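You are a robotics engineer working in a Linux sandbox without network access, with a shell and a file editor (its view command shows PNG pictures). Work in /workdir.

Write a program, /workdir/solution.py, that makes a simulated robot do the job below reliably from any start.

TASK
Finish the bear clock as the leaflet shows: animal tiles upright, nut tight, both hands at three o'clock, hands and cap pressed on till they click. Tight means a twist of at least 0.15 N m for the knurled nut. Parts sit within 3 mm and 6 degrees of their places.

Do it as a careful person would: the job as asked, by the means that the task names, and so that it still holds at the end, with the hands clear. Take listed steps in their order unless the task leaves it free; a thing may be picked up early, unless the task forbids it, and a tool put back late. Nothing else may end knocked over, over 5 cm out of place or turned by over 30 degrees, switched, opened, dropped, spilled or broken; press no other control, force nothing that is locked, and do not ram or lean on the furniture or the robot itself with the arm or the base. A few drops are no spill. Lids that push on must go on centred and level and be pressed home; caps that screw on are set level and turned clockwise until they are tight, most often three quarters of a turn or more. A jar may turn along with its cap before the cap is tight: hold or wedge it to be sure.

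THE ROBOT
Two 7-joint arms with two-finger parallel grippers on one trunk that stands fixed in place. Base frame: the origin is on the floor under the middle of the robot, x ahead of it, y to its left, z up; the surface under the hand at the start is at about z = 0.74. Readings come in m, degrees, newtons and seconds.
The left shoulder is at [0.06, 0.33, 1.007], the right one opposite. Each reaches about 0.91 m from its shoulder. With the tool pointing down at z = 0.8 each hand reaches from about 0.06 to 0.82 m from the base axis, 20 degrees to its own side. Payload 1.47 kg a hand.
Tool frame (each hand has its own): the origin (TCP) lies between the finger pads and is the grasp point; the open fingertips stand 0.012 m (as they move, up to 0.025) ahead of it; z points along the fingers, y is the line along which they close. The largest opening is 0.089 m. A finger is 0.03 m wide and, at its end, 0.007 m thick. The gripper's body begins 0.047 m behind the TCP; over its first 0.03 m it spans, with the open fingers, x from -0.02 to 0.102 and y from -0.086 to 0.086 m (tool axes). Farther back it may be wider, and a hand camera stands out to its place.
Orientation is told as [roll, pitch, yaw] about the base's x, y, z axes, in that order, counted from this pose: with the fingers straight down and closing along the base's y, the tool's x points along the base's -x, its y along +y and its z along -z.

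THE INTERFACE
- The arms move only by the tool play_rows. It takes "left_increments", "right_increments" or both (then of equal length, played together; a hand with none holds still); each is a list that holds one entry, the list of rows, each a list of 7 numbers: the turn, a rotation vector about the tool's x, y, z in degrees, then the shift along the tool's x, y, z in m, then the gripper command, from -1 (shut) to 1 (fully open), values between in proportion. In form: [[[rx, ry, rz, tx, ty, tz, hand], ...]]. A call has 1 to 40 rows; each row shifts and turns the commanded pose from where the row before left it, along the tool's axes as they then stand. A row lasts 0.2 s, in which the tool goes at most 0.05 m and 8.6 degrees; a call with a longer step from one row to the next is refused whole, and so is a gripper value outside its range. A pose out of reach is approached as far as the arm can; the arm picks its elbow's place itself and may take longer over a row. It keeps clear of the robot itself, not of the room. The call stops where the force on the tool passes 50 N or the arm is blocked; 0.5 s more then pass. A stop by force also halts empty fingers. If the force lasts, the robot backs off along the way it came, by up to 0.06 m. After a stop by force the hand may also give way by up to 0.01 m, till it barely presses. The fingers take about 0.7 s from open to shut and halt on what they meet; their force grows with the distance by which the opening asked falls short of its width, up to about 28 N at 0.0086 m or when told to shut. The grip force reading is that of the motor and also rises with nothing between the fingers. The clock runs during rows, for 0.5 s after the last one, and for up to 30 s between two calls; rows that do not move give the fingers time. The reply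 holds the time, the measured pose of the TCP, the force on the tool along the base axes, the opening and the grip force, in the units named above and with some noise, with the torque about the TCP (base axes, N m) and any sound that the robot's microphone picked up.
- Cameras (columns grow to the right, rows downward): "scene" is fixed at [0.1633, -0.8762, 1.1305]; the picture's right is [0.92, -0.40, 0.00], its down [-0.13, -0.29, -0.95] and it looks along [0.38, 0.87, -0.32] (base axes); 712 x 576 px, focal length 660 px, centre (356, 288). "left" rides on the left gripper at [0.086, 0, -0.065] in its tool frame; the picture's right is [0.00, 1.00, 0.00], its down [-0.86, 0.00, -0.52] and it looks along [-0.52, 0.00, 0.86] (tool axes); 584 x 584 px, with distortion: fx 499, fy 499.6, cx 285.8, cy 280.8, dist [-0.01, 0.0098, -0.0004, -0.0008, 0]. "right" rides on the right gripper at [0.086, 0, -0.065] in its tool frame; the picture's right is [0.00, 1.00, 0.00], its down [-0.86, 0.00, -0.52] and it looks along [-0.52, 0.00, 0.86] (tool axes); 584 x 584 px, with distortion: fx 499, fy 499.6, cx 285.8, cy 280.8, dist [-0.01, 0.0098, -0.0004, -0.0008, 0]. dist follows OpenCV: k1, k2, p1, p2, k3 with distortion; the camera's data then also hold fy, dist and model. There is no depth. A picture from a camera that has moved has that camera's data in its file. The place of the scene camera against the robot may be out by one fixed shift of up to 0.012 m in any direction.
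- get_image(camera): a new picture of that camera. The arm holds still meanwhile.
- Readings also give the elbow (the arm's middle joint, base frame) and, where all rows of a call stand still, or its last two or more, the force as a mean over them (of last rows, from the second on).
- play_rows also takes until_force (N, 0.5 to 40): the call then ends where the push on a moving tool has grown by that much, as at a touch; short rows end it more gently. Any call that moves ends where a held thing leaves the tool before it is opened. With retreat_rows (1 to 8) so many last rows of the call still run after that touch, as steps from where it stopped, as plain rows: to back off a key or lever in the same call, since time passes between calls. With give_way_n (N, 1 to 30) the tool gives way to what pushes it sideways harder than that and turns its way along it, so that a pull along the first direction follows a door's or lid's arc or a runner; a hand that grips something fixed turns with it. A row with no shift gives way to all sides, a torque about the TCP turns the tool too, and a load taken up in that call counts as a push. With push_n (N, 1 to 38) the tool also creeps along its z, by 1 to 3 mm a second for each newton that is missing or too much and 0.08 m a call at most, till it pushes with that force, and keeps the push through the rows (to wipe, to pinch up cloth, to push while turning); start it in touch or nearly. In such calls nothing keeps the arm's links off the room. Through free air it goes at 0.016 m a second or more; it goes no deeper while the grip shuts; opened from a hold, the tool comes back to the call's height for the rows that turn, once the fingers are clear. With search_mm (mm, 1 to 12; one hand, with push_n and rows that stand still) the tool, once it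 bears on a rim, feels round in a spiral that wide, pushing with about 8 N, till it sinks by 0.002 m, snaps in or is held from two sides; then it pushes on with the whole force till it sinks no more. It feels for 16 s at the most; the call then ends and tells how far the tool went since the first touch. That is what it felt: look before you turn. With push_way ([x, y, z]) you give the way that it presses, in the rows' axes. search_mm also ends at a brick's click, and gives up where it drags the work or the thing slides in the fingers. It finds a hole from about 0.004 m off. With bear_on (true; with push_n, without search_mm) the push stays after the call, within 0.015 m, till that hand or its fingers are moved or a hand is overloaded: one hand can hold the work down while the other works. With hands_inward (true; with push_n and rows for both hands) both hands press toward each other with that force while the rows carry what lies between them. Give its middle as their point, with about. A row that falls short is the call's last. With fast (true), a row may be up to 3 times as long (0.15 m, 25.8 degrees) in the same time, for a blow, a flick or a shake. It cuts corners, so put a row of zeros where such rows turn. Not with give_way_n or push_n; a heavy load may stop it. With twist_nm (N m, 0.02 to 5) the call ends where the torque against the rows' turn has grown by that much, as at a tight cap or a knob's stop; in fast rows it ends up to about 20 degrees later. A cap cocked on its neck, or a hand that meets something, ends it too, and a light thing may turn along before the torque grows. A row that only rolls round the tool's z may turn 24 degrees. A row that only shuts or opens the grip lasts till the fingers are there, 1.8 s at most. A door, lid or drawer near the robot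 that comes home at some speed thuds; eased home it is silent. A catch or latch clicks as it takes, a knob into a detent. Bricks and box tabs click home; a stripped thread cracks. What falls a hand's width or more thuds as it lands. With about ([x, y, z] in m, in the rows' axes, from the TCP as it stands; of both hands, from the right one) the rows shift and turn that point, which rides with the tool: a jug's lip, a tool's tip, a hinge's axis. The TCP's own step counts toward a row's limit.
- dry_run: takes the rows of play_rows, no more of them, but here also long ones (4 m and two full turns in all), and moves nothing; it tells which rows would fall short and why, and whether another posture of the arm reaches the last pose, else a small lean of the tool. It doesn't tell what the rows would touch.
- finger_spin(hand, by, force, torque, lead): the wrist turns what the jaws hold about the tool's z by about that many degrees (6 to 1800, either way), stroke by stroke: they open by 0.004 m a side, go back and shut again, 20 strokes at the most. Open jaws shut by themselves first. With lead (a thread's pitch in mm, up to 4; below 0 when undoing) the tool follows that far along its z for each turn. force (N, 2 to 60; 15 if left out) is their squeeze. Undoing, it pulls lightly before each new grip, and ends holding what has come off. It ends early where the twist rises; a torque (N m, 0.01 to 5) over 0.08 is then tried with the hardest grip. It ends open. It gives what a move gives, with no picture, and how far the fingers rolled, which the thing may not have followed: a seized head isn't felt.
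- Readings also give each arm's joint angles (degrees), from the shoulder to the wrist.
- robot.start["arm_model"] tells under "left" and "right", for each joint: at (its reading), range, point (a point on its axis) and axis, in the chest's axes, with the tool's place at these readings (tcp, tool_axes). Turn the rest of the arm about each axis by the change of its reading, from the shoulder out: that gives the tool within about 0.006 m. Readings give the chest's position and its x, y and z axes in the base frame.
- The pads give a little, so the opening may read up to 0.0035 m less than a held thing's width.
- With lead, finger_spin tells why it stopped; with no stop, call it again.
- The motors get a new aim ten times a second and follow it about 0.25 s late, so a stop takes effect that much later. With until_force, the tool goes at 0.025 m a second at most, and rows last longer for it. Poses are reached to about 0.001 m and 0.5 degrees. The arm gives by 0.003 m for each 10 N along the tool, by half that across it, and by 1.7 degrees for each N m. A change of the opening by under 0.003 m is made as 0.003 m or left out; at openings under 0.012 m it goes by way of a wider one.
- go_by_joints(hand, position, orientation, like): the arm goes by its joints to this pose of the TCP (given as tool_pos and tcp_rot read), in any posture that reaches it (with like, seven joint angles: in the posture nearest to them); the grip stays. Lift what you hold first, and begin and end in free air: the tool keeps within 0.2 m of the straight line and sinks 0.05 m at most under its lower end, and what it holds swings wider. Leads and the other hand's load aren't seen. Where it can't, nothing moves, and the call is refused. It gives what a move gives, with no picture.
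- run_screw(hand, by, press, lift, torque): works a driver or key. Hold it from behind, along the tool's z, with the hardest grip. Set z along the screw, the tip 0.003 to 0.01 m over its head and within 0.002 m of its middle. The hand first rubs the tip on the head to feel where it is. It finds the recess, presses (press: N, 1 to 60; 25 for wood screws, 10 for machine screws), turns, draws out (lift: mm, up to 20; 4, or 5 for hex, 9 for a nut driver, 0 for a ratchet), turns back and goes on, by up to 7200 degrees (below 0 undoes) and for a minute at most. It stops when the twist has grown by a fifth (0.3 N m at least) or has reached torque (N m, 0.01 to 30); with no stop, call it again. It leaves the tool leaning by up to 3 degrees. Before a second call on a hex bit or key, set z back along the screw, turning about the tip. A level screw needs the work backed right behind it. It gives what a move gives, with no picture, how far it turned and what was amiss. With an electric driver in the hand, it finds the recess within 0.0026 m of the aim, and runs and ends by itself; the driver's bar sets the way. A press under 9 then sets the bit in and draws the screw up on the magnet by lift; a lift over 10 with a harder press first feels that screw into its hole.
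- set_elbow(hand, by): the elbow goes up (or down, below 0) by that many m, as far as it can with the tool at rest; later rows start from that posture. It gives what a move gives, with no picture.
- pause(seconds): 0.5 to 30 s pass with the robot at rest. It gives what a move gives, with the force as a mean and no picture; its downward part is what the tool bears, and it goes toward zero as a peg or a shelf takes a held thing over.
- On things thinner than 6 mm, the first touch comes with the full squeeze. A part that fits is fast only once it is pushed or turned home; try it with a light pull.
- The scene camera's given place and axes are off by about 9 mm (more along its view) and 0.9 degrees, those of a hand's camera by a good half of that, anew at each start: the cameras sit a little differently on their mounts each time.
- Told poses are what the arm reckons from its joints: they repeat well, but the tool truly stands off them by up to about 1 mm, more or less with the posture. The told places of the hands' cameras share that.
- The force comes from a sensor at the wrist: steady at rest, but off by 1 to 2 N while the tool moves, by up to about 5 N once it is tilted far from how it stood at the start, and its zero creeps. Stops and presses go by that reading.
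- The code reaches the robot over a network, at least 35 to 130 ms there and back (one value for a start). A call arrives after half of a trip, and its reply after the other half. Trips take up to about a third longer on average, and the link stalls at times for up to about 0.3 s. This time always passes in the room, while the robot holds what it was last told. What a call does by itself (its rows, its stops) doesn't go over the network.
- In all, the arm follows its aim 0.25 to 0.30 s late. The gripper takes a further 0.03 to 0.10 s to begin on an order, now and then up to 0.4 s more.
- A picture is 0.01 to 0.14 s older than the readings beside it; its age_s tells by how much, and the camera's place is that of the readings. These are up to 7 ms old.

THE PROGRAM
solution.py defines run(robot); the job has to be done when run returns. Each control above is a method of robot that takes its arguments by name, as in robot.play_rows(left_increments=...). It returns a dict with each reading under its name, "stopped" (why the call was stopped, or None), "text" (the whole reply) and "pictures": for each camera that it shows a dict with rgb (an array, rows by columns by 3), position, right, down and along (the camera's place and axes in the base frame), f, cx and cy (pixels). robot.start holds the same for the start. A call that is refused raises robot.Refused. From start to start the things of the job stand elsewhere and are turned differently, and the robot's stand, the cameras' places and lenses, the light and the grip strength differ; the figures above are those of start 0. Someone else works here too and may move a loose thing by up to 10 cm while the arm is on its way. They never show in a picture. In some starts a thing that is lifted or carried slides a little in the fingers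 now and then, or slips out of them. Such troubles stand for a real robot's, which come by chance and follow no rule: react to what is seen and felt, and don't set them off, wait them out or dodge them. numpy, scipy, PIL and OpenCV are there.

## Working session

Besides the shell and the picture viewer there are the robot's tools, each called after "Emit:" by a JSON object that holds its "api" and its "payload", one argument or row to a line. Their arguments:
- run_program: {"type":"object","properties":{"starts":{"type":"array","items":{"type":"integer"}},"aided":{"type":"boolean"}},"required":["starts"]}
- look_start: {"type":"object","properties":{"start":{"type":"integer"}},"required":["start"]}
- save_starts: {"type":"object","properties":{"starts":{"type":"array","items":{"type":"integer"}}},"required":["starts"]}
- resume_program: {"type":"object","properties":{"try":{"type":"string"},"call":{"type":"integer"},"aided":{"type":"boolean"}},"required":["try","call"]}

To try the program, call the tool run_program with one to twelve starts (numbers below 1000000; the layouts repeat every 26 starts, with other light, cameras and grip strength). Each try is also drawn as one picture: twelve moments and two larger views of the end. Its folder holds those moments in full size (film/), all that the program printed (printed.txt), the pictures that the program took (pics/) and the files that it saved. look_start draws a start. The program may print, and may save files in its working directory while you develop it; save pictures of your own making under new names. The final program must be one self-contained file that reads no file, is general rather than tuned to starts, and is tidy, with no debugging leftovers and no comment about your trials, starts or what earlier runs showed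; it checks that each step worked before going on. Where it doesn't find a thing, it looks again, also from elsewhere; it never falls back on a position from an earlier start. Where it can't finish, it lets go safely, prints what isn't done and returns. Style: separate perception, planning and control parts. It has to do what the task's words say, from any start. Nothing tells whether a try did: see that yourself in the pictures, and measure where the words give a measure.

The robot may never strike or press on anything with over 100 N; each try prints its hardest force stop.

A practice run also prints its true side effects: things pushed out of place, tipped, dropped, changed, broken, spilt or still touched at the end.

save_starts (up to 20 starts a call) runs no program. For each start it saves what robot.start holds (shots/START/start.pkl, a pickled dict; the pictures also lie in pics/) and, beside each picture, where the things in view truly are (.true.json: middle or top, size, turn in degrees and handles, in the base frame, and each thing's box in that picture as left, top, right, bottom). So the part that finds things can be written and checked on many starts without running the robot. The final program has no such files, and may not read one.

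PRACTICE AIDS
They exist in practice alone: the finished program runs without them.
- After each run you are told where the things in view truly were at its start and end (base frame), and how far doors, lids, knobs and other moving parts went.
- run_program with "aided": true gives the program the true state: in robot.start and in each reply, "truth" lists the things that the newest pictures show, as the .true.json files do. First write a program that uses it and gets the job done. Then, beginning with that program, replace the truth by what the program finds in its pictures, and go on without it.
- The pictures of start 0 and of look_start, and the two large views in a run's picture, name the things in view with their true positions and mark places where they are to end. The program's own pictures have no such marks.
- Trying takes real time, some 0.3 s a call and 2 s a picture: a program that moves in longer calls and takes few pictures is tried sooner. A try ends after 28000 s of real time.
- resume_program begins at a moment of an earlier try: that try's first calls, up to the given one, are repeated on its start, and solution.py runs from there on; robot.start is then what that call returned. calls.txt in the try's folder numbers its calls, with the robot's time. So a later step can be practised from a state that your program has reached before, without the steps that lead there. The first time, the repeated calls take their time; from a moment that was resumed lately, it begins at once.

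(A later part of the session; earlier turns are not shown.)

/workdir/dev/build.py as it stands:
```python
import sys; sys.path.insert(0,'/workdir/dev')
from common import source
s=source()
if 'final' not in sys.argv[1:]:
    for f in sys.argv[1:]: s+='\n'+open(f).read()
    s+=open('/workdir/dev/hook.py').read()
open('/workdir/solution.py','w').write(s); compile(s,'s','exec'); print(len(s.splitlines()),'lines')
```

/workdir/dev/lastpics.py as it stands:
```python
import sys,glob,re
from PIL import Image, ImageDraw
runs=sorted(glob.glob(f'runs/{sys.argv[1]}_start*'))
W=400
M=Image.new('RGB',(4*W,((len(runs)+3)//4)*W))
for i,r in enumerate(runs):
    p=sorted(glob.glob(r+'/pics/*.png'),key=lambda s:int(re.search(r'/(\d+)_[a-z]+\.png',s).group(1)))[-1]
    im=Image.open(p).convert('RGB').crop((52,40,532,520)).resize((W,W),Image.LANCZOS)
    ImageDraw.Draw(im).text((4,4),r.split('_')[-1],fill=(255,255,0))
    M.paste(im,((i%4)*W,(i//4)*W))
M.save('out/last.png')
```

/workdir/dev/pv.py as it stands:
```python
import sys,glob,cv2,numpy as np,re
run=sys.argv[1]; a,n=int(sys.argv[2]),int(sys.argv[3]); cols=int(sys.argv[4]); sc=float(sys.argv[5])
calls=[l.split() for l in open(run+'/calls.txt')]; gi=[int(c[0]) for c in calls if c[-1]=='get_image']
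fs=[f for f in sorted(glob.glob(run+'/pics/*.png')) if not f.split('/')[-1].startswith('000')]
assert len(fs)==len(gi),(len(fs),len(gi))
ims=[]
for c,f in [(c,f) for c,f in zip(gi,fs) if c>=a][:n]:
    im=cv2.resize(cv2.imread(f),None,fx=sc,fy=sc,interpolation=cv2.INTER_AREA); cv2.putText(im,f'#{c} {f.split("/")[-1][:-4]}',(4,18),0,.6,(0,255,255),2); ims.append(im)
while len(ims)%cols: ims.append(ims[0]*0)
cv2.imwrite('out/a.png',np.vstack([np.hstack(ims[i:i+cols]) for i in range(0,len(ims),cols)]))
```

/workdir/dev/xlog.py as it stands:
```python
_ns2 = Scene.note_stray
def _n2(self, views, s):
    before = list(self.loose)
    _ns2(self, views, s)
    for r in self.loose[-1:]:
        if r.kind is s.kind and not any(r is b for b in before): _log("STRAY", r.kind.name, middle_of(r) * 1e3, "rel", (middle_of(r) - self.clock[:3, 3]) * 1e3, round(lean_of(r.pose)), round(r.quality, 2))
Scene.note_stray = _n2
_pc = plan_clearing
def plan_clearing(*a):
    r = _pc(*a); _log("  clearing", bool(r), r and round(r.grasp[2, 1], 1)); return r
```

Emit:
{"api": "run_program", "payload": {
  "starts": [2057,2058,2059,2060,2061,2062,2063,2064,2065,2066,2067,2068]
}}

```text
start 2057: the program ran to its end; ended at 646 s after 327 calls; force stops 0; side effects: none; picture: runs/067_start2057/film.png
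truly, at the start (base frame, m): cow hour tile middle [0.502, 0.13, 0.747], turned -157.0 degrees; flower tile middle [0.503, -0.276, 0.747], turned 141.0 degrees; flower tile middle [0.372, 0.091, 0.747], turned 180.0 degrees; hen hour tile middle [0.575, -0.352, 0.747], turned 163.0 degrees; flower tile middle [0.668, 0.137, 0.747], turned -8.0 degrees; piglet hour tile middle [0.644, -0.217, 0.747], turned -172.0 degrees; flower tile middle [0.564, 0.136, 0.747], turned -153.0 degrees; flower tile middle [0.621, -0.288, 0.747], turned -79.0 degrees; flower tile middle [0.804, -0.242, 0.747], turned -41.0 degrees; flower tile middle [0.762, 0.253, 0.747], turned -67.0 degrees; flower tile middle [0.709, -0.249, 0.747], turned -97.0 degrees; rosette middle [0.627, 0.398, 0.744], turned -64.0 degrees; knurled nut middle [0.579, 0.269, 0.746], turned 91.0 degrees; short clock hand middle [0.437, -0.374, 0.745], turned -61.0 degrees; long clock hand middle [0.678, -0.486, 0.745], turned 156.0 degrees; centre cap middle [0.644, 0.321, 0.746], turned 104.0 degrees
truly, at the end (base frame, m): cow hour tile middle [0.629, -0.146, 0.772], turned -90.0 degrees; flower tile middle [0.577, -0.132, 0.772], turned 180.0 degrees; flower tile middle [0.539, 0.012, 0.772], turned 179.0 degrees; hen hour tile middle [0.735, -0.042, 0.772], turned -90.0 degrees; flower tile middle [0.578, 0.05, 0.772], turned 0.0 degrees; piglet hour tile middle [0.524, -0.041, 0.772], turned -90.0 degrees; flower tile middle [0.538, -0.093, 0.772], turned 180.0 degrees; flower tile middle [0.682, -0.133, 0.772], turned -90.0 degrees; panda hour tile middle [0.631, 0.064, 0.772], turned -90.0 degrees; flower tile middle [0.721, -0.095, 0.772], turned 0.0 degrees; flower tile middle [0.683, 0.049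, 0.772], turned -90.0 degrees; flower tile middle [0.72, 0.01, 0.772], turned -90.0 degrees; rosette middle [0.63, -0.042, 0.774], turned -135.0 degrees; knurled nut middle [0.63, -0.041, 0.785], turned 35.0 degrees; short clock hand middle [0.63, -0.062, 0.797], turned -90.0 degrees; long clock hand middle [0.663, -0.041, 0.808], turned -90.0 degrees
rosette: it no longer lies as it did
rosette: it no longer lies as it did
hen tile: it has slid in the fingers
The clock is finished.

start 2058: the program ran to its end; ended at 690 s after 328 calls; force stops 0; side effects: none; picture: runs/067_start2058/film.png
truly, at the start (base frame, m): cow hour tile middle [0.494, 0.197, 0.747], turned 29.0 degrees; flower tile middle [0.468, 0.006, 0.747], turned 80.0 degrees; flower tile middle [0.564, 0.308, 0.747], turned -80.0 degrees; hen hour tile middle [0.463, -0.097, 0.747], turned 112.0 degrees; flower tile middle [0.63, 0.291, 0.747], turned 69.0 degrees; piglet hour tile middle [0.646, -0.084, 0.747], turned -80.0 degrees; flower tile middle [0.639, 0.387, 0.747], turned 86.0 degrees; flower tile middle [0.575, -0.13, 0.747], turned -14.0 degrees; panda hour tile middle [0.756, 0.332, 0.747], turned -67.0 degrees; flower tile middle [0.841, -0.117, 0.747], turned -7.0 degrees; flower tile middle [0.838, 0.463, 0.747], turned 67.0 degrees; flower tile middle [0.717, -0.128, 0.747], turned -92.0 degrees; rosette middle [0.823, 0.305, 0.744], turned -73.0 degrees; knurled nut middle [0.769, 0.386, 0.746], turned -154.0 degrees; short clock hand middle [0.531, -0.175, 0.745], turned -9.0 degrees; long clock hand middle [0.745, -0.283, 0.745], turned -161.0 degrees
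truly, at the end (base frame, m): cow hour tile middle [0.684, 0.003, 0.772], turned -90.0 degrees; flower tile middle [0.631, 0.018, 0.772], turned 90.0 degrees; flower tile middle [0.592, 0.16, 0.772], turned -90.0 degrees; hen hour tile middle [0.788, 0.108, 0.772], turned -89.0 degrees; flower tile middle [0.631, 0.199, 0.772], turned 90.0 degrees; piglet hour tile middle [0.579, 0.109, 0.772], turned -90.0 degrees; flower tile middle [0.774, 0.161, 0.772], turned 90.0 degrees; flower tile middle [0.736, 0.017, 0.772], turned 0.0 degrees; panda hour tile middle [0.683, 0.213, 0.772], turned -90.0 degrees; flower tile middle [0.773, 0.056, 0.772], turned 0.0 degrees; flower tile middle [0.736, 0.2, 0.772], turned 0.0 degrees; flower tile middle [0.592, 0.056, 0.772], turned -90.0 degrees; rosette middle [0.683, 0.108, 0.774], turned -90.0 degrees; knurled nut middle [0.683, 0.108, 0.785], turned 162.0 degrees; short clock hand middle [0.683, 0.087, 0.797], turned -90.0 degrees; long clock hand middle [0.716, 0.108, 0.808], turned -90.0 degrees
long hand: it slipped out of the fingers
The clock is finished.

start 2059: the program ran to its end; ended at 751 s after 384 calls; force stops 0; side effects: none; picture: runs/067_start2059/film.png
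truly, at the start (base frame, m): cow hour tile middle [0.482, 0.125, 0.747], turned -81.0 degrees; flower tile middle [0.463, -0.132, 0.747], turned -150.0 degrees; flower tile middle [0.547, 0.227, 0.747], turned -159.0 degrees; hen hour tile middle [0.499, -0.256, 0.747], turned 22.0 degrees; flower tile middle [0.748, 0.253, 0.747], turned 132.0 degrees; piglet hour tile middle [0.75, -0.159, 0.747], turned -35.0 degrees; flower tile middle [0.655, 0.288, 0.747], turned -13.0 degrees; flower tile middle [0.618, -0.122, 0.747], turned 120.0 degrees; panda hour tile middle [0.812, 0.229, 0.747], turned -127.0 degrees; flower tile middle [0.702, -0.214, 0.747], turned 152.0 degrees; flower tile middle [0.736, 0.352, 0.747], turned -165.0 degrees; flower tile middle [0.843, -0.236, 0.747], turned 74.0 degrees; rosette middle [0.432, 0.42, 0.744], turned -176.0 degrees; knurled nut middle [0.682, 0.417, 0.746], turned -43.0 degrees; short clock hand middle [0.708, -0.348, 0.745], turned 114.0 degrees; long clock hand middle [0.848, -0.313, 0.745], turned 144.0 degrees
truly, at the end (base frame, m): cow hour tile middle [0.682, -0.047, 0.772], turned -90.0 degrees; flower tile middle [0.63, -0.031, 0.772], turned 180.0 degrees; flower tile middle [0.591, 0.111, 0.772], turned -180.0 degrees; hen hour tile middle [0.786, 0.059, 0.772], turned -90.0 degrees; flower tile middle [0.63, 0.15, 0.772], turned 90.0 degrees; piglet hour tile middle [0.577, 0.059, 0.772], turned -90.0 degrees; flower tile middle [0.591, 0.006, 0.772], turned 0.0 degrees; flower tile middle [0.734, -0.032, 0.772], turned 90.0 degrees; panda hour tile middle [0.682, 0.164, 0.772], turned -90.0 degrees; flower tile middle [0.773, 0.007, 0.772], turned 180.0 degrees; flower tile middle [0.735, 0.15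, 0.772], turned -180.0 degrees; flower tile middle [0.773, 0.112, 0.772], turned 90.0 degrees; rosette middle [0.682, 0.06, 0.774], turned 135.0 degrees; knurled nut middle [0.682, 0.059, 0.785], turned -85.0 degrees; short clock hand middle [0.682, 0.038, 0.797], turned -90.0 degrees; long clock hand middle [0.715, 0.058, 0.808], turned -92.0 degrees
rosette: it no longer lies as it did
rosette: it no longer lies as it did
The clock is finished.

start 2060: the program ran to its end; ended at 713 s after 337 calls; force stops 0; side effects: none; picture: runs/067_start2060/film.png
truly, at the start (base frame, m): cow hour tile middle [0.503, 0.215, 0.747], turned 5.0 degrees; flower tile middle [0.656, -0.063, 0.747], turned 121.0 degrees; flower tile middle [0.597, 0.421, 0.747], turned 88.0 degrees; hen hour tile middle [0.548, -0.103, 0.747], turned 148.0 degrees; flower tile middle [0.668, 0.295, 0.747], turned 28.0 degrees; piglet hour tile middle [0.715, -0.084, 0.747], turned -147.0 degrees; flower tile middle [0.57, 0.345, 0.747], turned 35.0 degrees; flower tile middle [0.585, -0.18, 0.747], turned -50.0 degrees; panda hour tile middle [0.802, 0.298, 0.747], turned -67.0 degrees; flower tile middle [0.802, -0.112, 0.747], turned -40.0 degrees; flower tile middle [0.741, 0.309, 0.747], turned -81.0 degrees; flower tile middle [0.641, -0.15, 0.747], turned -102.0 degrees; rosette middle [0.679, 0.378, 0.744], turned 120.0 degrees; knurled nut middle [0.652, 0.523, 0.746], turned 166.0 degrees; short clock hand middle [0.635, -0.245, 0.745], turned 99.0 degrees; long clock hand middle [0.719, -0.165, 0.745], turned -12.0 degrees
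truly, at the end (base frame, m): cow hour tile middle [0.683, 0.003, 0.772], turned -90.0 degrees; flower tile middle [0.629, 0.018, 0.772], turned 90.0 degrees; flower tile middle [0.592, 0.161, 0.772], turned 90.0 degrees; hen hour tile middle [0.787, 0.108, 0.772], turned -90.0 degrees; flower tile middle [0.63, 0.2, 0.772], turned 0.0 degrees; piglet hour tile middle [0.578, 0.109, 0.772], turned -90.0 degrees; flower tile middle [0.774, 0.161, 0.772], turned 90.0 degrees; flower tile middle [0.735, 0.017, 0.772], turned 0.0 degrees; panda hour tile middle [0.682, 0.214, 0.772], turned -90.0 degrees; flower tile middle [0.773, 0.056, 0.772], turned -90.0 degrees; flower tile middle [0.736, 0.2, 0.772], turned -90.0 degrees; flower tile middle [0.592, 0.056, 0.772], turned -90.0 degrees; rosette middle [0.682, 0.109, 0.774], turned 90.0 degrees; knurled nut middle [0.682, 0.109, 0.785], turned 94.0 degrees; short clock hand middle [0.683, 0.088, 0.797], turned -90.0 degrees; long clock hand middle [0.715, 0.109, 0.808], turned -90.0 degrees
The clock is finished.

start 2061: the program ran to its end; ended at 675 s after 348 calls; force stops 0; side effects: none; picture: runs/067_start2061/film.png
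truly, at the start (base frame, m): cow hour tile middle [0.512, 0.069, 0.747], turned -120.0 degrees; flower tile middle [0.512, -0.163, 0.747], turned -171.0 degrees; flower tile middle [0.575, 0.24, 0.747], turned -27.0 degrees; hen hour tile middle [0.531, -0.258, 0.747], turned -86.0 degrees; flower tile middle [0.653, 0.136, 0.747], turned -63.0 degrees; piglet hour tile middle [0.659, -0.212, 0.747], turned -65.0 degrees; flower tile middle [0.559, 0.166, 0.747], turned -111.0 degrees; flower tile middle [0.682, -0.308, 0.747], turned -55.0 degrees; panda hour tile middle [0.735, 0.132, 0.747], turned -118.0 degrees; flower tile middle [0.738, -0.229, 0.747], turned 60.0 degrees; flower tile middle [0.839, 0.21, 0.747], turned -165.0 degrees; flower tile middle [0.794, -0.245, 0.747], turned -28.0 degrees; rosette middle [0.586, 0.409, 0.744], turned -136.0 degrees; knurled nut middle [0.727, 0.406, 0.746], turned 24.0 degrees; short clock hand middle [0.475, -0.43, 0.745], turned -69.0 degrees; long clock hand middle [0.622, -0.401, 0.745], turned 133.0 degrees
truly, at the end (base frame, m): cow hour tile middle [0.683, -0.147, 0.772], turned -90.0 degrees; flower tile middle [0.631, -0.133, 0.772], turned -180.0 degrees; flower tile middle [0.592, 0.011, 0.772], turned -90.0 degrees; hen hour tile middle [0.788, -0.042, 0.772], turned -90.0 degrees; flower tile middle [0.63, 0.049, 0.772], turned -90.0 degrees; piglet hour tile middle [0.578, -0.041, 0.772], turned -90.0 degrees; flower tile middle [0.593, -0.094, 0.772], turned -90.0 degrees; flower tile middle [0.735, -0.132, 0.772], turned 0.0 degrees; panda hour tile middle [0.683, 0.063, 0.772], turned -90.0 degrees; flower tile middle [0.774, -0.094, 0.772], turned 90.0 degrees; flower tile middle [0.735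, 0.049, 0.772], turned -180.0 degrees; flower tile middle [0.774, 0.01, 0.772], turned 0.0 degrees; rosette middle [0.683, -0.042, 0.774], turned 180.0 degrees; knurled nut middle [0.683, -0.042, 0.785], turned -55.0 degrees; short clock hand middle [0.683, -0.063, 0.797], turned -90.0 degrees; long clock hand middle [0.716, -0.042, 0.808], turned -90.0 degrees
cap: it no longer lies as it did
The clock is finished.

start 2062: the program ran to its end; ended at 1033 s after 514 calls; force stops 0; side effects: none; picture: runs/067_start2062/film.png
truly, at the start (base frame, m): cow hour tile middle [0.617, 0.229, 0.747], turned 36.0 degrees; flower tile middle [0.512, -0.056, 0.747], turned -139.0 degrees; flower tile middle [0.469, 0.285, 0.747], turned -106.0 degrees; hen hour tile middle [0.658, -0.252, 0.747], turned -16.0 degrees; flower tile middle [0.713, 0.236, 0.747], turned 2.0 degrees; piglet hour tile middle [0.576, -0.14, 0.747], turned -96.0 degrees; flower tile middle [0.667, 0.33, 0.747], turned -116.0 degrees; flower tile middle [0.69, -0.191, 0.747], turned -96.0 degrees; panda hour tile middle [0.73, 0.294, 0.747], turned -147.0 degrees; flower tile middle [0.764, -0.175, 0.747], turned 180.0 degrees; flower tile middle [0.84, 0.364, 0.747], turned -161.0 degrees; flower tile middle [0.913, -0.227, 0.747], turned 78.0 degrees; rosette middle [0.698, 0.464, 0.744], turned -33.0 degrees; knurled nut middle [0.783, 0.278, 0.746], turned -153.0 degrees; short clock hand middle [0.705, -0.385, 0.745], turned -3.0 degrees; long clock hand middle [0.739, -0.273, 0.745], turned -149.0 degrees
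truly, at the end (base frame, m): cow hour tile middle [0.683, -0.046, 0.772], turned -90.0 degrees; flower tile middle [0.631, -0.032, 0.772], turned 179.0 degrees; flower tile middle [0.592, 0.112, 0.772], turned -90.0 degrees; hen hour tile middle [0.788, 0.058, 0.772], turned -90.0 degrees; flower tile middle [0.631, 0.15, 0.772], turned 0.0 degrees; piglet hour tile middle [0.579, 0.059, 0.772], turned -90.0 degrees; flower tile middle [0.592, 0.006, 0.772], turned 180.0 degrees; flower tile middle [0.735, -0.032, 0.772], turned -90.0 degrees; panda hour tile middle [0.683, 0.164, 0.772], turned -90.0 degrees; flower tile middle [0.774, 0.006, 0.772], turned 90.0 degrees; flower tile middle [0.736, 0.149, 0.772], turned -180.0 degrees; flower tile middle [0.774, 0.112, 0.772], turned 90.0 degrees; rosette middle [0.683, 0.058, 0.774], turned -90.0 degrees; knurled nut middle [0.683, 0.059, 0.785], turned 155.0 degrees; short clock hand middle [0.683, 0.038, 0.797], turned -90.0 degrees; long clock hand middle [0.716, 0.059, 0.808], turned -89.0 degrees
panda tile: it has slid in the fingers
hen tile: it does not go into its place
short hand: it slipped out of the fingers
long hand: it does not sit in its place
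The clock is finished.

start 2063: the program ran to its end; ended at 651 s after 324 calls; force stops 0; side effects: none; picture: runs/067_start2063/film.png
truly, at the start (base frame, m): cow hour tile middle [0.549, 0.155, 0.747], turned 105.0 degrees; flower tile middle [0.469, -0.22, 0.747], turned -103.0 degrees; flower tile middle [0.411, 0.178, 0.747], turned 43.0 degrees; hen hour tile middle [0.565, -0.278, 0.747], turned 29.0 degrees; flower tile middle [0.637, 0.131, 0.747], turned -86.0 degrees; piglet hour tile middle [0.57, -0.223, 0.747], turned -28.0 degrees; flower tile middle [0.463, 0.094, 0.747], turned -173.0 degrees; flower tile middle [0.638, -0.261, 0.747], turned -111.0 degrees; panda hour tile middle [0.658, 0.195, 0.747], turned 104.0 degrees; flower tile middle [0.743, -0.254, 0.747], turned -26.0 degrees; flower tile middle [0.686, 0.135, 0.747], turned -22.0 degrees; flower tile middle [0.727, -0.308, 0.747], turned -125.0 degrees; rosette middle [0.6, 0.275, 0.744], turned -63.0 degrees; knurled nut middle [0.58, 0.351, 0.746], turned -13.0 degrees; short clock hand middle [0.616, -0.408, 0.745], turned -147.0 degrees; long clock hand middle [0.722, -0.384, 0.745], turned -48.0 degrees
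truly, at the end (base frame, m): cow hour tile middle [0.633, -0.147, 0.772], turned -90.0 degrees; flower tile middle [0.581, -0.133, 0.772], turned -90.0 degrees; flower tile middle [0.543, 0.011, 0.772], turned 0.0 degrees; hen hour tile middle [0.739, -0.042, 0.772], turned -90.0 degrees; flower tile middle [0.581, 0.05, 0.772], turned -90.0 degrees; piglet hour tile middle [0.528, -0.041, 0.772], turned -90.0 degrees; flower tile middle [0.543, -0.094, 0.772], turned 180.0 degrees; flower tile middle [0.686, -0.133, 0.772], turned -89.0 degrees; panda hour tile middle [0.633, 0.064, 0.772], turned -90.0 degrees; flower tile middle [0.724, -0.094, 0.772], turned 0.0 degrees; flower tile middle [0.686, 0.049, 0.772], turned 0.0 degrees; flower tile middle [0.725, 0.011, 0.772], turned -90.0 degrees; rosette middle [0.633, -0.041, 0.774], turned -90.0 degrees; knurled nut middle [0.633, -0.042, 0.785], turned -56.0 degrees; short clock hand middle [0.633, -0.063, 0.797], turned -90.0 degrees; long clock hand middle [0.666, -0.042, 0.808], turned -90.0 degrees
knurled nut: it no longer lies as it did
The clock is finished.

start 2064: the program ran to its end; ended at 644 s after 333 calls; force stops 0; side effects: none; picture: runs/067_start2064/film.png
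truly, at the start (base frame, m): cow hour tile middle [0.447, 0.192, 0.747], turned 107.0 degrees; flower tile middle [0.555, -0.22, 0.747], turned 75.0 degrees; flower tile middle [0.574, 0.231, 0.747], turned -125.0 degrees; hen hour tile middle [0.438, -0.215, 0.747], turned -32.0 degrees; flower tile middle [0.666, 0.275, 0.747], turned 73.0 degrees; piglet hour tile middle [0.612, -0.135, 0.747], turned -31.0 degrees; flower tile middle [0.588, 0.382, 0.747], turned 170.0 degrees; flower tile middle [0.649, -0.193, 0.747], turned -49.0 degrees; panda hour tile middle [0.862, 0.26, 0.747], turned 43.0 degrees; flower tile middle [0.757, -0.132, 0.747], turned -70.0 degrees; flower tile middle [0.8, 0.327, 0.747], turned -16.0 degrees; flower tile middle [0.717, -0.21, 0.747], turned 39.0 degrees; rosette middle [0.443, 0.289, 0.744], turned 29.0 degrees; knurled nut middle [0.748, 0.534, 0.746], turned -163.0 degrees; short clock hand middle [0.584, -0.323, 0.745], turned -122.0 degrees; long clock hand middle [0.748, -0.349, 0.745], turned 177.0 degrees
truly, at the end (base frame, m): cow hour tile middle [0.633, -0.048, 0.772], turned -90.0 degrees; flower tile middle [0.58, -0.034, 0.772], turned 90.0 degrees; flower tile middle [0.542, 0.11, 0.772], turned 180.0 degrees; hen hour tile middle [0.738, 0.058, 0.772], turned -90.0 degrees; flower tile middle [0.58, 0.149, 0.772], turned 90.0 degrees; piglet hour tile middle [0.527, 0.058, 0.772], turned -90.0 degrees; flower tile middle [0.724, 0.111, 0.772], turned 180.0 degrees; flower tile middle [0.686, -0.033, 0.772], turned 1.0 degrees; panda hour tile middle [0.632, 0.163, 0.772], turned -90.0 degrees; flower tile middle [0.724, 0.005, 0.772], turned -90.0 degrees; flower tile middle [0.685, 0.149, 0.772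], turned 0.0 degrees; flower tile middle [0.542, 0.006, 0.772], turned 90.0 degrees; rosette middle [0.632, 0.058, 0.774], turned 0.0 degrees; knurled nut middle [0.633, 0.058, 0.785], turned 130.0 degrees; short clock hand middle [0.633, 0.037, 0.797], turned -90.0 degrees; long clock hand middle [0.666, 0.058, 0.808], turned -90.0 degrees
blue flower tile: it has slid in the fingers
pink flower tile: it no longer lies as it did
The clock is finished.

start 2065: the program ran to its end; ended at 651 s after 326 calls; force stops 0; side effects: none; picture: runs/067_start2065/film.png
truly, at the start (base frame, m): cow hour tile middle [0.471, 0.229, 0.747], turned -100.0 degrees; flower tile middle [0.521, -0.174, 0.747], turned 103.0 degrees; flower tile middle [0.437, 0.307, 0.747], turned 100.0 degrees; hen hour tile middle [0.527, -0.259, 0.747], turned -179.0 degrees; flower tile middle [0.634, 0.238, 0.747], turned -95.0 degrees; piglet hour tile middle [0.557, -0.12, 0.747], turned -56.0 degrees; flower tile middle [0.616, 0.378, 0.747], turned 71.0 degrees; flower tile middle [0.633, -0.179, 0.747], turned 13.0 degrees; panda hour tile middle [0.687, 0.26, 0.747], turned -8.0 degrees; flower tile middle [0.64, -0.128, 0.747], turned -109.0 degrees; flower tile middle [0.609, 0.302, 0.747], turned -63.0 degrees; flower tile middle [0.724, -0.202, 0.747], turned -98.0 degrees; rosette middle [0.544, 0.383, 0.744], turned 5.0 degrees; knurled nut middle [0.552, 0.506, 0.746], turned -102.0 degrees; short clock hand middle [0.528, -0.366, 0.745], turned 151.0 degrees; long clock hand middle [0.706, -0.306, 0.745], turned -103.0 degrees
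truly, at the end (base frame, m): cow hour tile middle [0.583, -0.047, 0.772], turned -90.0 degrees; flower tile middle [0.531, -0.033, 0.772], turned 90.0 degrees; flower tile middle [0.492, 0.111, 0.772], turned 90.0 degrees; hen hour tile middle [0.688, 0.058, 0.772], turned -90.0 degrees; flower tile middle [0.531, 0.149, 0.772], turned -91.0 degrees; piglet hour tile middle [0.478, 0.058, 0.772], turned -90.0 degrees; flower tile middle [0.674, 0.111, 0.772], turned 90.0 degrees; flower tile middle [0.635, -0.032, 0.772], turned 0.0 degrees; panda hour tile middle [0.583, 0.163, 0.772], turned -90.0 degrees; flower tile middle [0.674, 0.006, 0.772], turned -90.0 degrees; flower tile middle [0.636, 0.149, 0.772], turned -90.0 degrees; flower tile middle [0.492, 0.006, 0.772], turned -90.0 degrees; rosette middle [0.582, 0.058, 0.774], turned -45.0 degrees; knurled nut middle [0.583, 0.058, 0.785], turned 177.0 degrees; short clock hand middle [0.583, 0.037, 0.797], turned -90.0 degrees; long clock hand middle [0.616, 0.059, 0.808], turned -89.0 degrees
yellow flower tile: the fingers closed to 0 mm
green flower tile: it has slid in the fingers
The clock is finished.

start 2066: the program ran to its end; ended at 627 s after 313 calls; force stops 0; side effects: none; picture: runs/067_start2066/film.png
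truly, at the start (base frame, m): cow hour tile middle [0.577, 0.252, 0.747], turned 148.0 degrees; flower tile middle [0.464, -0.093, 0.747], turned -64.0 degrees; flower tile middle [0.414, 0.23, 0.747], turned 56.0 degrees; hen hour tile middle [0.555, -0.116, 0.747], turned -84.0 degrees; flower tile middle [0.741, 0.228, 0.747], turned 96.0 degrees; piglet hour tile middle [0.607, -0.155, 0.747], turned 27.0 degrees; flower tile middle [0.517, 0.397, 0.747], turned -89.0 degrees; flower tile middle [0.625, -0.228, 0.747], turned -69.0 degrees; panda hour tile middle [0.632, 0.264, 0.747], turned -109.0 degrees; flower tile middle [0.691, -0.137, 0.747], turned 59.0 degrees; flower tile middle [0.732, 0.295, 0.747], turned 1.0 degrees; flower tile middle [0.756, -0.231, 0.747], turned -80.0 degrees; rosette middle [0.894, 0.362, 0.744], turned 95.0 degrees; knurled nut middle [0.606, 0.508, 0.746], turned -71.0 degrees; short clock hand middle [0.556, -0.209, 0.745], turned 11.0 degrees; long clock hand middle [0.601, -0.407, 0.745], turned -158.0 degrees
truly, at the end (base frame, m): cow hour tile middle [0.633, -0.048, 0.772], turned -90.0 degrees; flower tile middle [0.581, -0.033, 0.772], turned -90.0 degrees; flower tile middle [0.542, 0.11, 0.772], turned 91.0 degrees; hen hour tile middle [0.738, 0.058, 0.772], turned -90.0 degrees; flower tile middle [0.58, 0.149, 0.772], turned 90.0 degrees; piglet hour tile middle [0.527, 0.058, 0.772], turned -90.0 degrees; flower tile middle [0.724, 0.11, 0.772], turned -90.0 degrees; flower tile middle [0.686, -0.033, 0.772], turned -89.0 degrees; panda hour tile middle [0.633, 0.163, 0.772], turned -90.0 degrees; flower tile middle [0.723, 0.005, 0.772], turned 90.0 degrees; flower tile middle [0.686, 0.148, 0.772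], turned 0.0 degrees; flower tile middle [0.541, 0.005, 0.772], turned -90.0 degrees; rosette middle [0.633, 0.057, 0.774], turned 45.0 degrees; knurled nut middle [0.633, 0.058, 0.785], turned -145.0 degrees; short clock hand middle [0.632, 0.037, 0.797], turned -90.0 degrees; long clock hand middle [0.666, 0.058, 0.808], turned -89.0 degrees
cow tile: it no longer lies as it did
The clock is finished.

start 2067: the program ran to its end; ended at 681 s after 337 calls; force stops 0; side effects: none; picture: runs/067_start2067/film.png
truly, at the start (base frame, m): cow hour tile middle [0.598, 0.085, 0.747], turned 148.0 degrees; flower tile middle [0.554, -0.258, 0.747], turned 89.0 degrees; flower tile middle [0.508, 0.138, 0.747], turned -44.0 degrees; hen hour tile middle [0.616, -0.321, 0.747], turned -57.0 degrees; flower tile middle [0.725, 0.077, 0.747], turned -83.0 degrees; piglet hour tile middle [0.761, -0.276, 0.747], turned -97.0 degrees; flower tile middle [0.598, 0.186, 0.747], turned -142.0 degrees; flower tile middle [0.553, -0.394, 0.747], turned -108.0 degrees; panda hour tile middle [0.672, 0.143, 0.747], turned -96.0 degrees; flower tile middle [0.814, -0.267, 0.747], turned 117.0 degrees; flower tile middle [0.703, 0.234, 0.747], turned -158.0 degrees; flower tile middle [0.789, -0.373, 0.747], turned -104.0 degrees; rosette middle [0.509, 0.259, 0.744], turned -154.0 degrees; knurled nut middle [0.692, 0.366, 0.746], turned 87.0 degrees; short clock hand middle [0.705, -0.375, 0.745], turned -155.0 degrees; long clock hand middle [0.634, -0.447, 0.745], turned 136.0 degrees
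truly, at the end (base frame, m): cow hour tile middle [0.682, -0.196, 0.772], turned -90.0 degrees; flower tile middle [0.629, -0.182, 0.772], turned 90.0 degrees; flower tile middle [0.591, -0.039, 0.772], turned -90.0 degrees; hen hour tile middle [0.786, -0.091, 0.772], turned -90.0 degrees; flower tile middle [0.628, 0.0, 0.772], turned -90.0 degrees; piglet hour tile middle [0.576, -0.091, 0.772], turned -90.0 degrees; flower tile middle [0.773, -0.038, 0.772], turned -180.0 degrees; flower tile middle [0.734, -0.182, 0.772], turned -90.0 degrees; panda hour tile middle [0.682, 0.014, 0.772], turned -90.0 degrees; flower tile middle [0.772, -0.143, 0.772], turned 90.0 degrees; flower tile middle [0.735, 0.0, 0.772], turned 180.0 degrees; flower tile middle [0.591, -0.143, 0.772], turned -90.0 degrees; rosette middle [0.681, -0.09, 0.774], turned -136.0 degrees; knurled nut middle [0.681, -0.091, 0.785], turned -25.0 degrees; short clock hand middle [0.681, -0.112, 0.797], turned -90.0 degrees; long clock hand middle [0.714, -0.09, 0.808], turned -87.0 degrees
The clock is finished.

start 2068: the program ran to its end; ended at 658 s after 311 calls; force stops 0; side effects: none; picture: runs/067_start2068/film.png
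truly, at the start (base frame, m): cow hour tile middle [0.482, 0.13, 0.747], turned -75.0 degrees; flower tile middle [0.439, -0.08, 0.747], turned -41.0 degrees; flower tile middle [0.453, 0.24, 0.747], turned -63.0 degrees; hen hour tile middle [0.484, -0.255, 0.747], turned -160.0 degrees; flower tile middle [0.568, 0.161, 0.747], turned 151.0 degrees; piglet hour tile middle [0.544, -0.231, 0.747], turned -80.0 degrees; flower tile middle [0.613, 0.25, 0.747], turned 168.0 degrees; flower tile middle [0.634, -0.276, 0.747], turned -68.0 degrees; panda hour tile middle [0.639, 0.154, 0.747], turned -161.0 degrees; flower tile middle [0.686, -0.212, 0.747], turned -22.0 degrees; flower tile middle [0.725, 0.149, 0.747], turned -88.0 degrees; flower tile middle [0.747, -0.3, 0.747], turned 179.0 degrees; rosette middle [0.628, 0.401, 0.744], turned 8.0 degrees; knurled nut middle [0.703, 0.283, 0.746], turned -33.0 degrees; short clock hand middle [0.489, -0.39, 0.745], turned -71.0 degrees; long clock hand middle [0.562, -0.384, 0.745], turned 127.0 degrees
truly, at the end (base frame, m): cow hour tile middle [0.63, -0.145, 0.772], turned -90.0 degrees; flower tile middle [0.578, -0.131, 0.772], turned -1.0 degrees; flower tile middle [0.54, 0.013, 0.772], turned -90.0 degrees; hen hour tile middle [0.736, -0.04, 0.772], turned -90.0 degrees; flower tile middle [0.579, 0.05, 0.772], turned -180.0 degrees; piglet hour tile middle [0.525, -0.04, 0.772], turned -90.0 degrees; flower tile middle [0.722, 0.012, 0.772], turned 90.0 degrees; flower tile middle [0.683, -0.132, 0.772], turned -90.0 degrees; panda hour tile middle [0.631, 0.065, 0.772], turned -90.0 degrees; flower tile middle [0.722, -0.093, 0.772], turned 0.0 degrees; flower tile middle [0.684, 0.05, 0.772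], turned -90.0 degrees; flower tile middle [0.539, -0.092, 0.772], turned 180.0 degrees; rosette middle [0.631, -0.04, 0.774], turned -45.0 degrees; knurled nut middle [0.63, -0.04, 0.785], turned -85.0 degrees; short clock hand middle [0.63, -0.061, 0.797], turned -90.0 degrees; long clock hand middle [0.663, -0.04, 0.808], turned -89.0 degrees
hen tile: it has slid in the fingers
The clock is finished.
```

```bash
cd /workdir && python dev/lastpics.py 067 && python dev/pv.py runs/067_start2059 55 10 5 0.42
```

```text
(no output)
```

View /workdir/out/last.png

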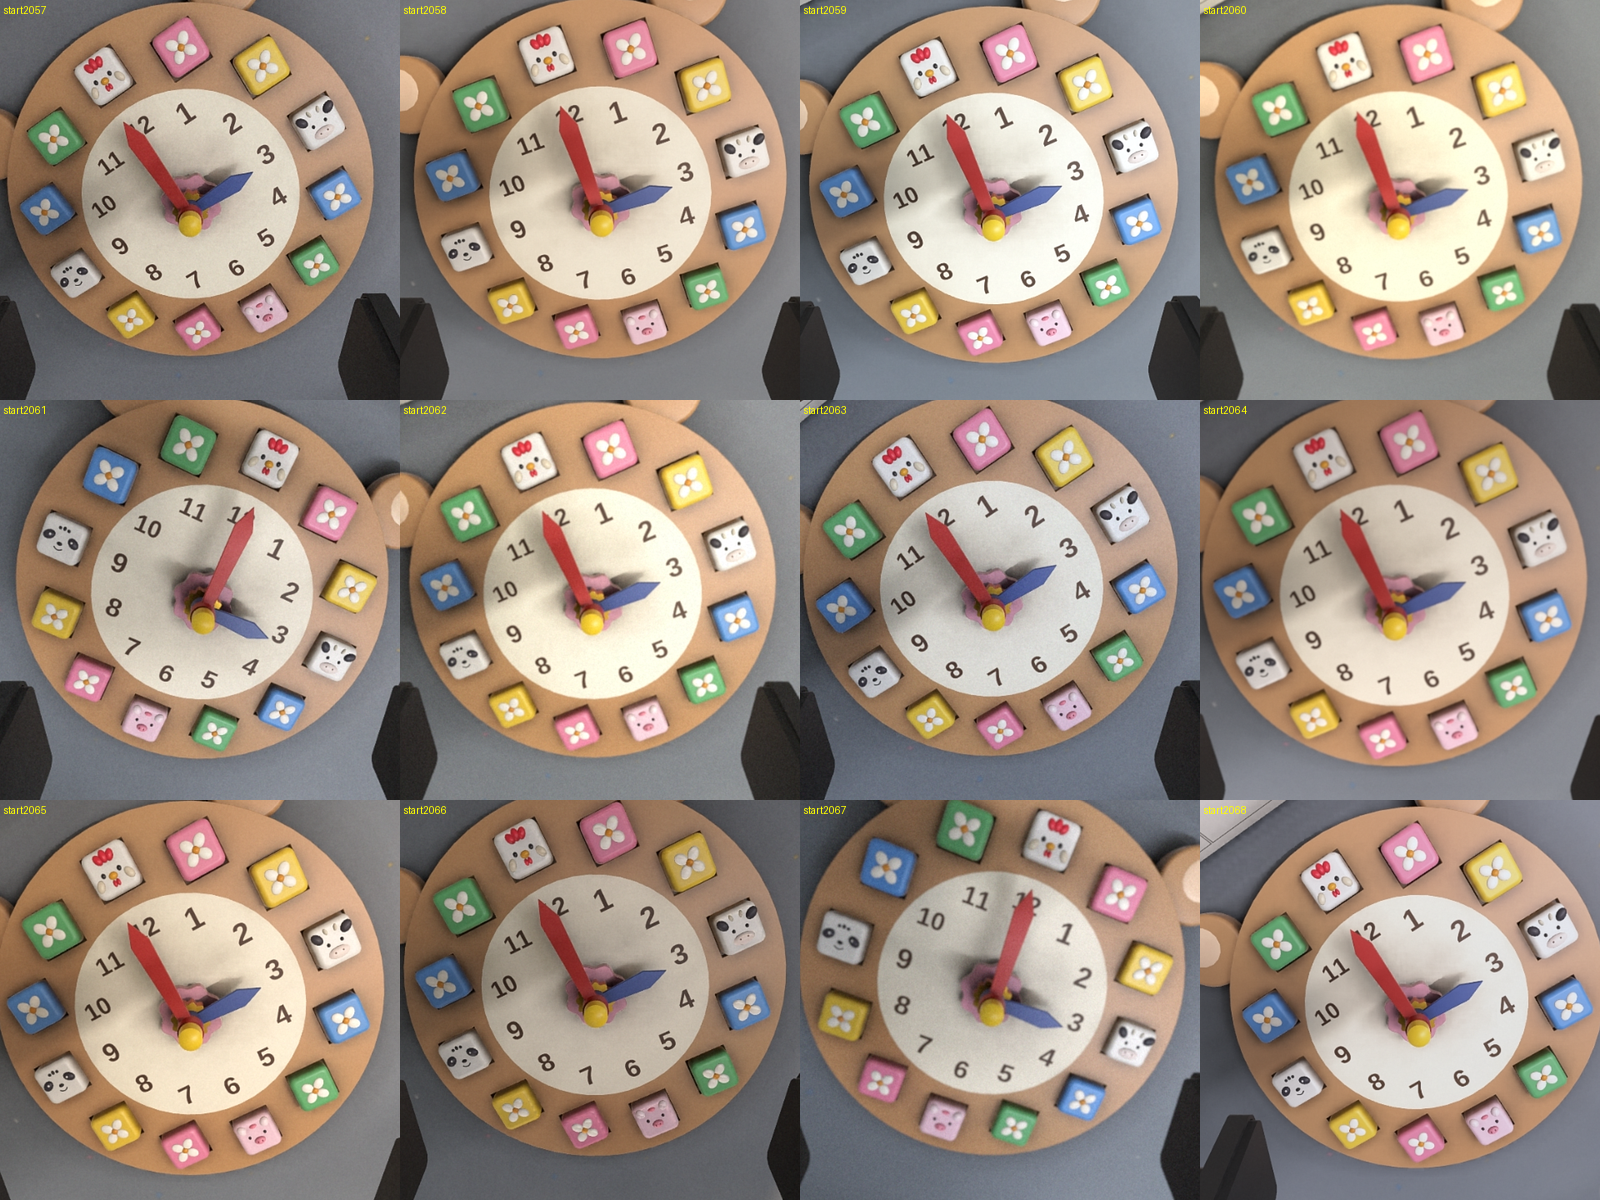

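View /workdir/out/a.png

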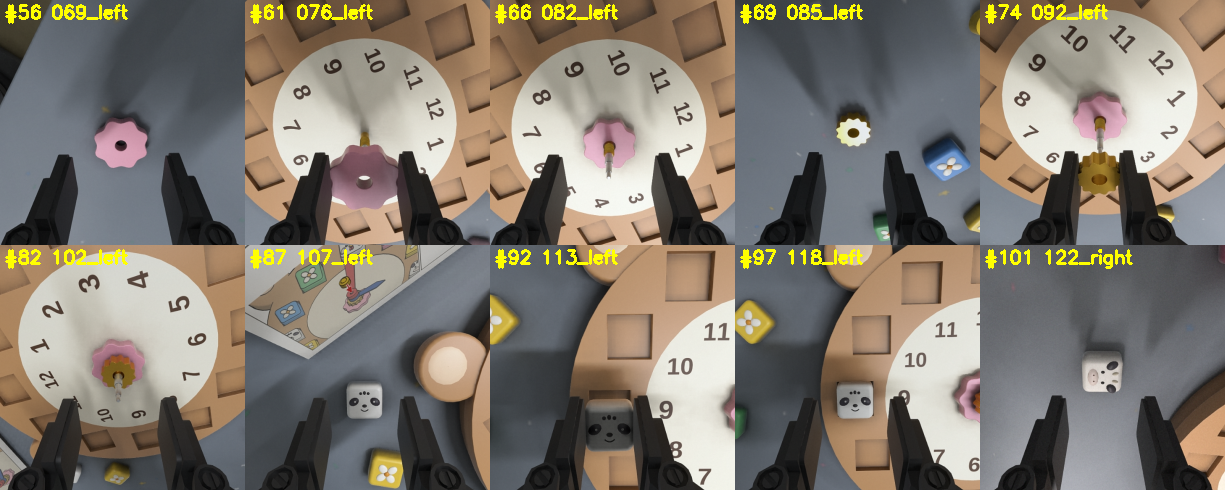

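```bash
cd /workdir && python dev/pv.py runs/067_start2059 31 10 5 0.42 && cp out/a.png out/b1.png && python dev/pv.py runs/067_start2057 31 10 5 0.42 && python -c "
import cv2,numpy as np
cv2.imwrite('out/a.png',np.vstack([cv2.imread('out/b1.png'),cv2.imread('out/a.png')]))"
```

```text
(no output)
```

View /workdir/out/a.png

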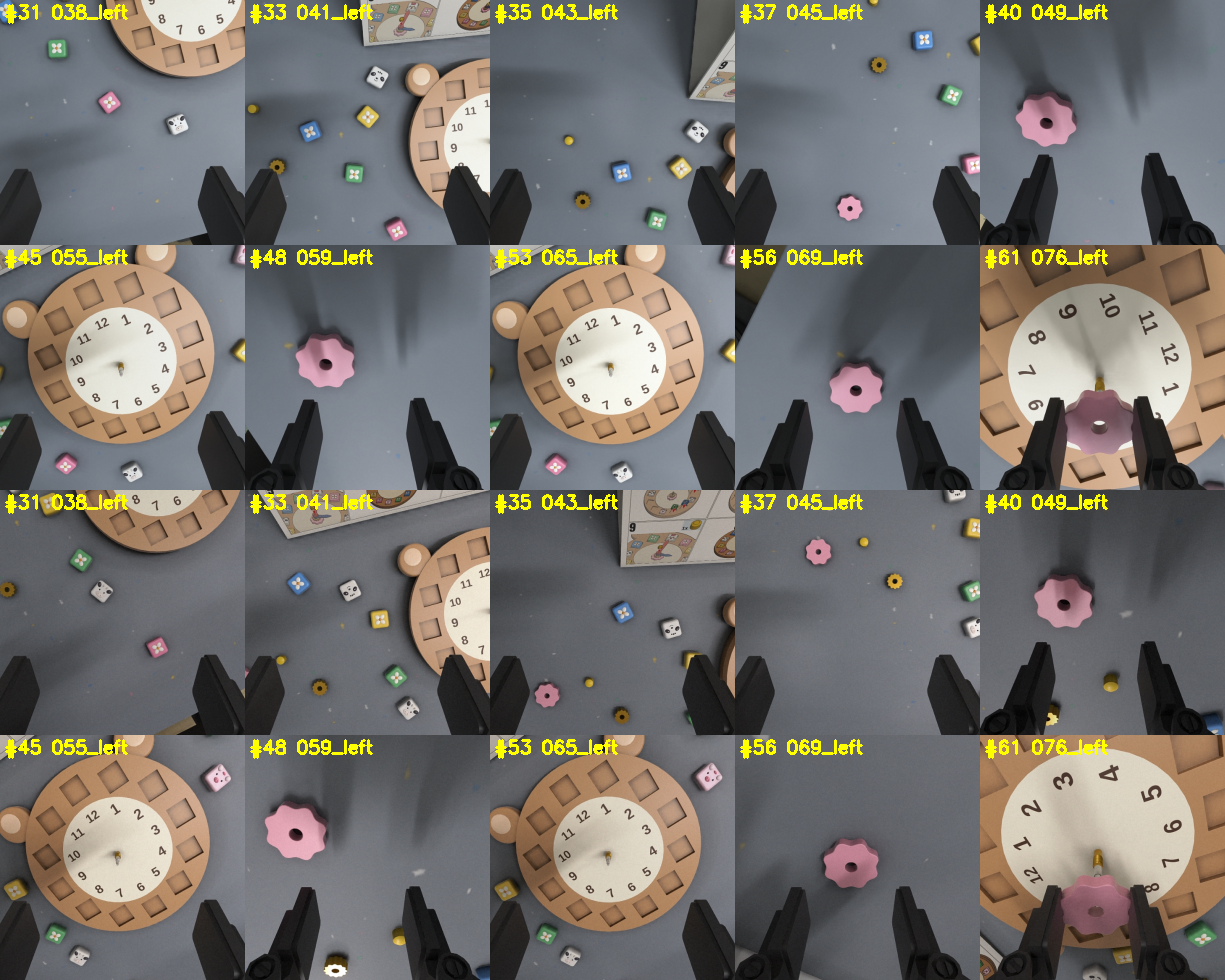

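```bash
cd /workdir && python dev/build.py dev/xlog.py dev/x9.py
```

```text
2240 lines
```

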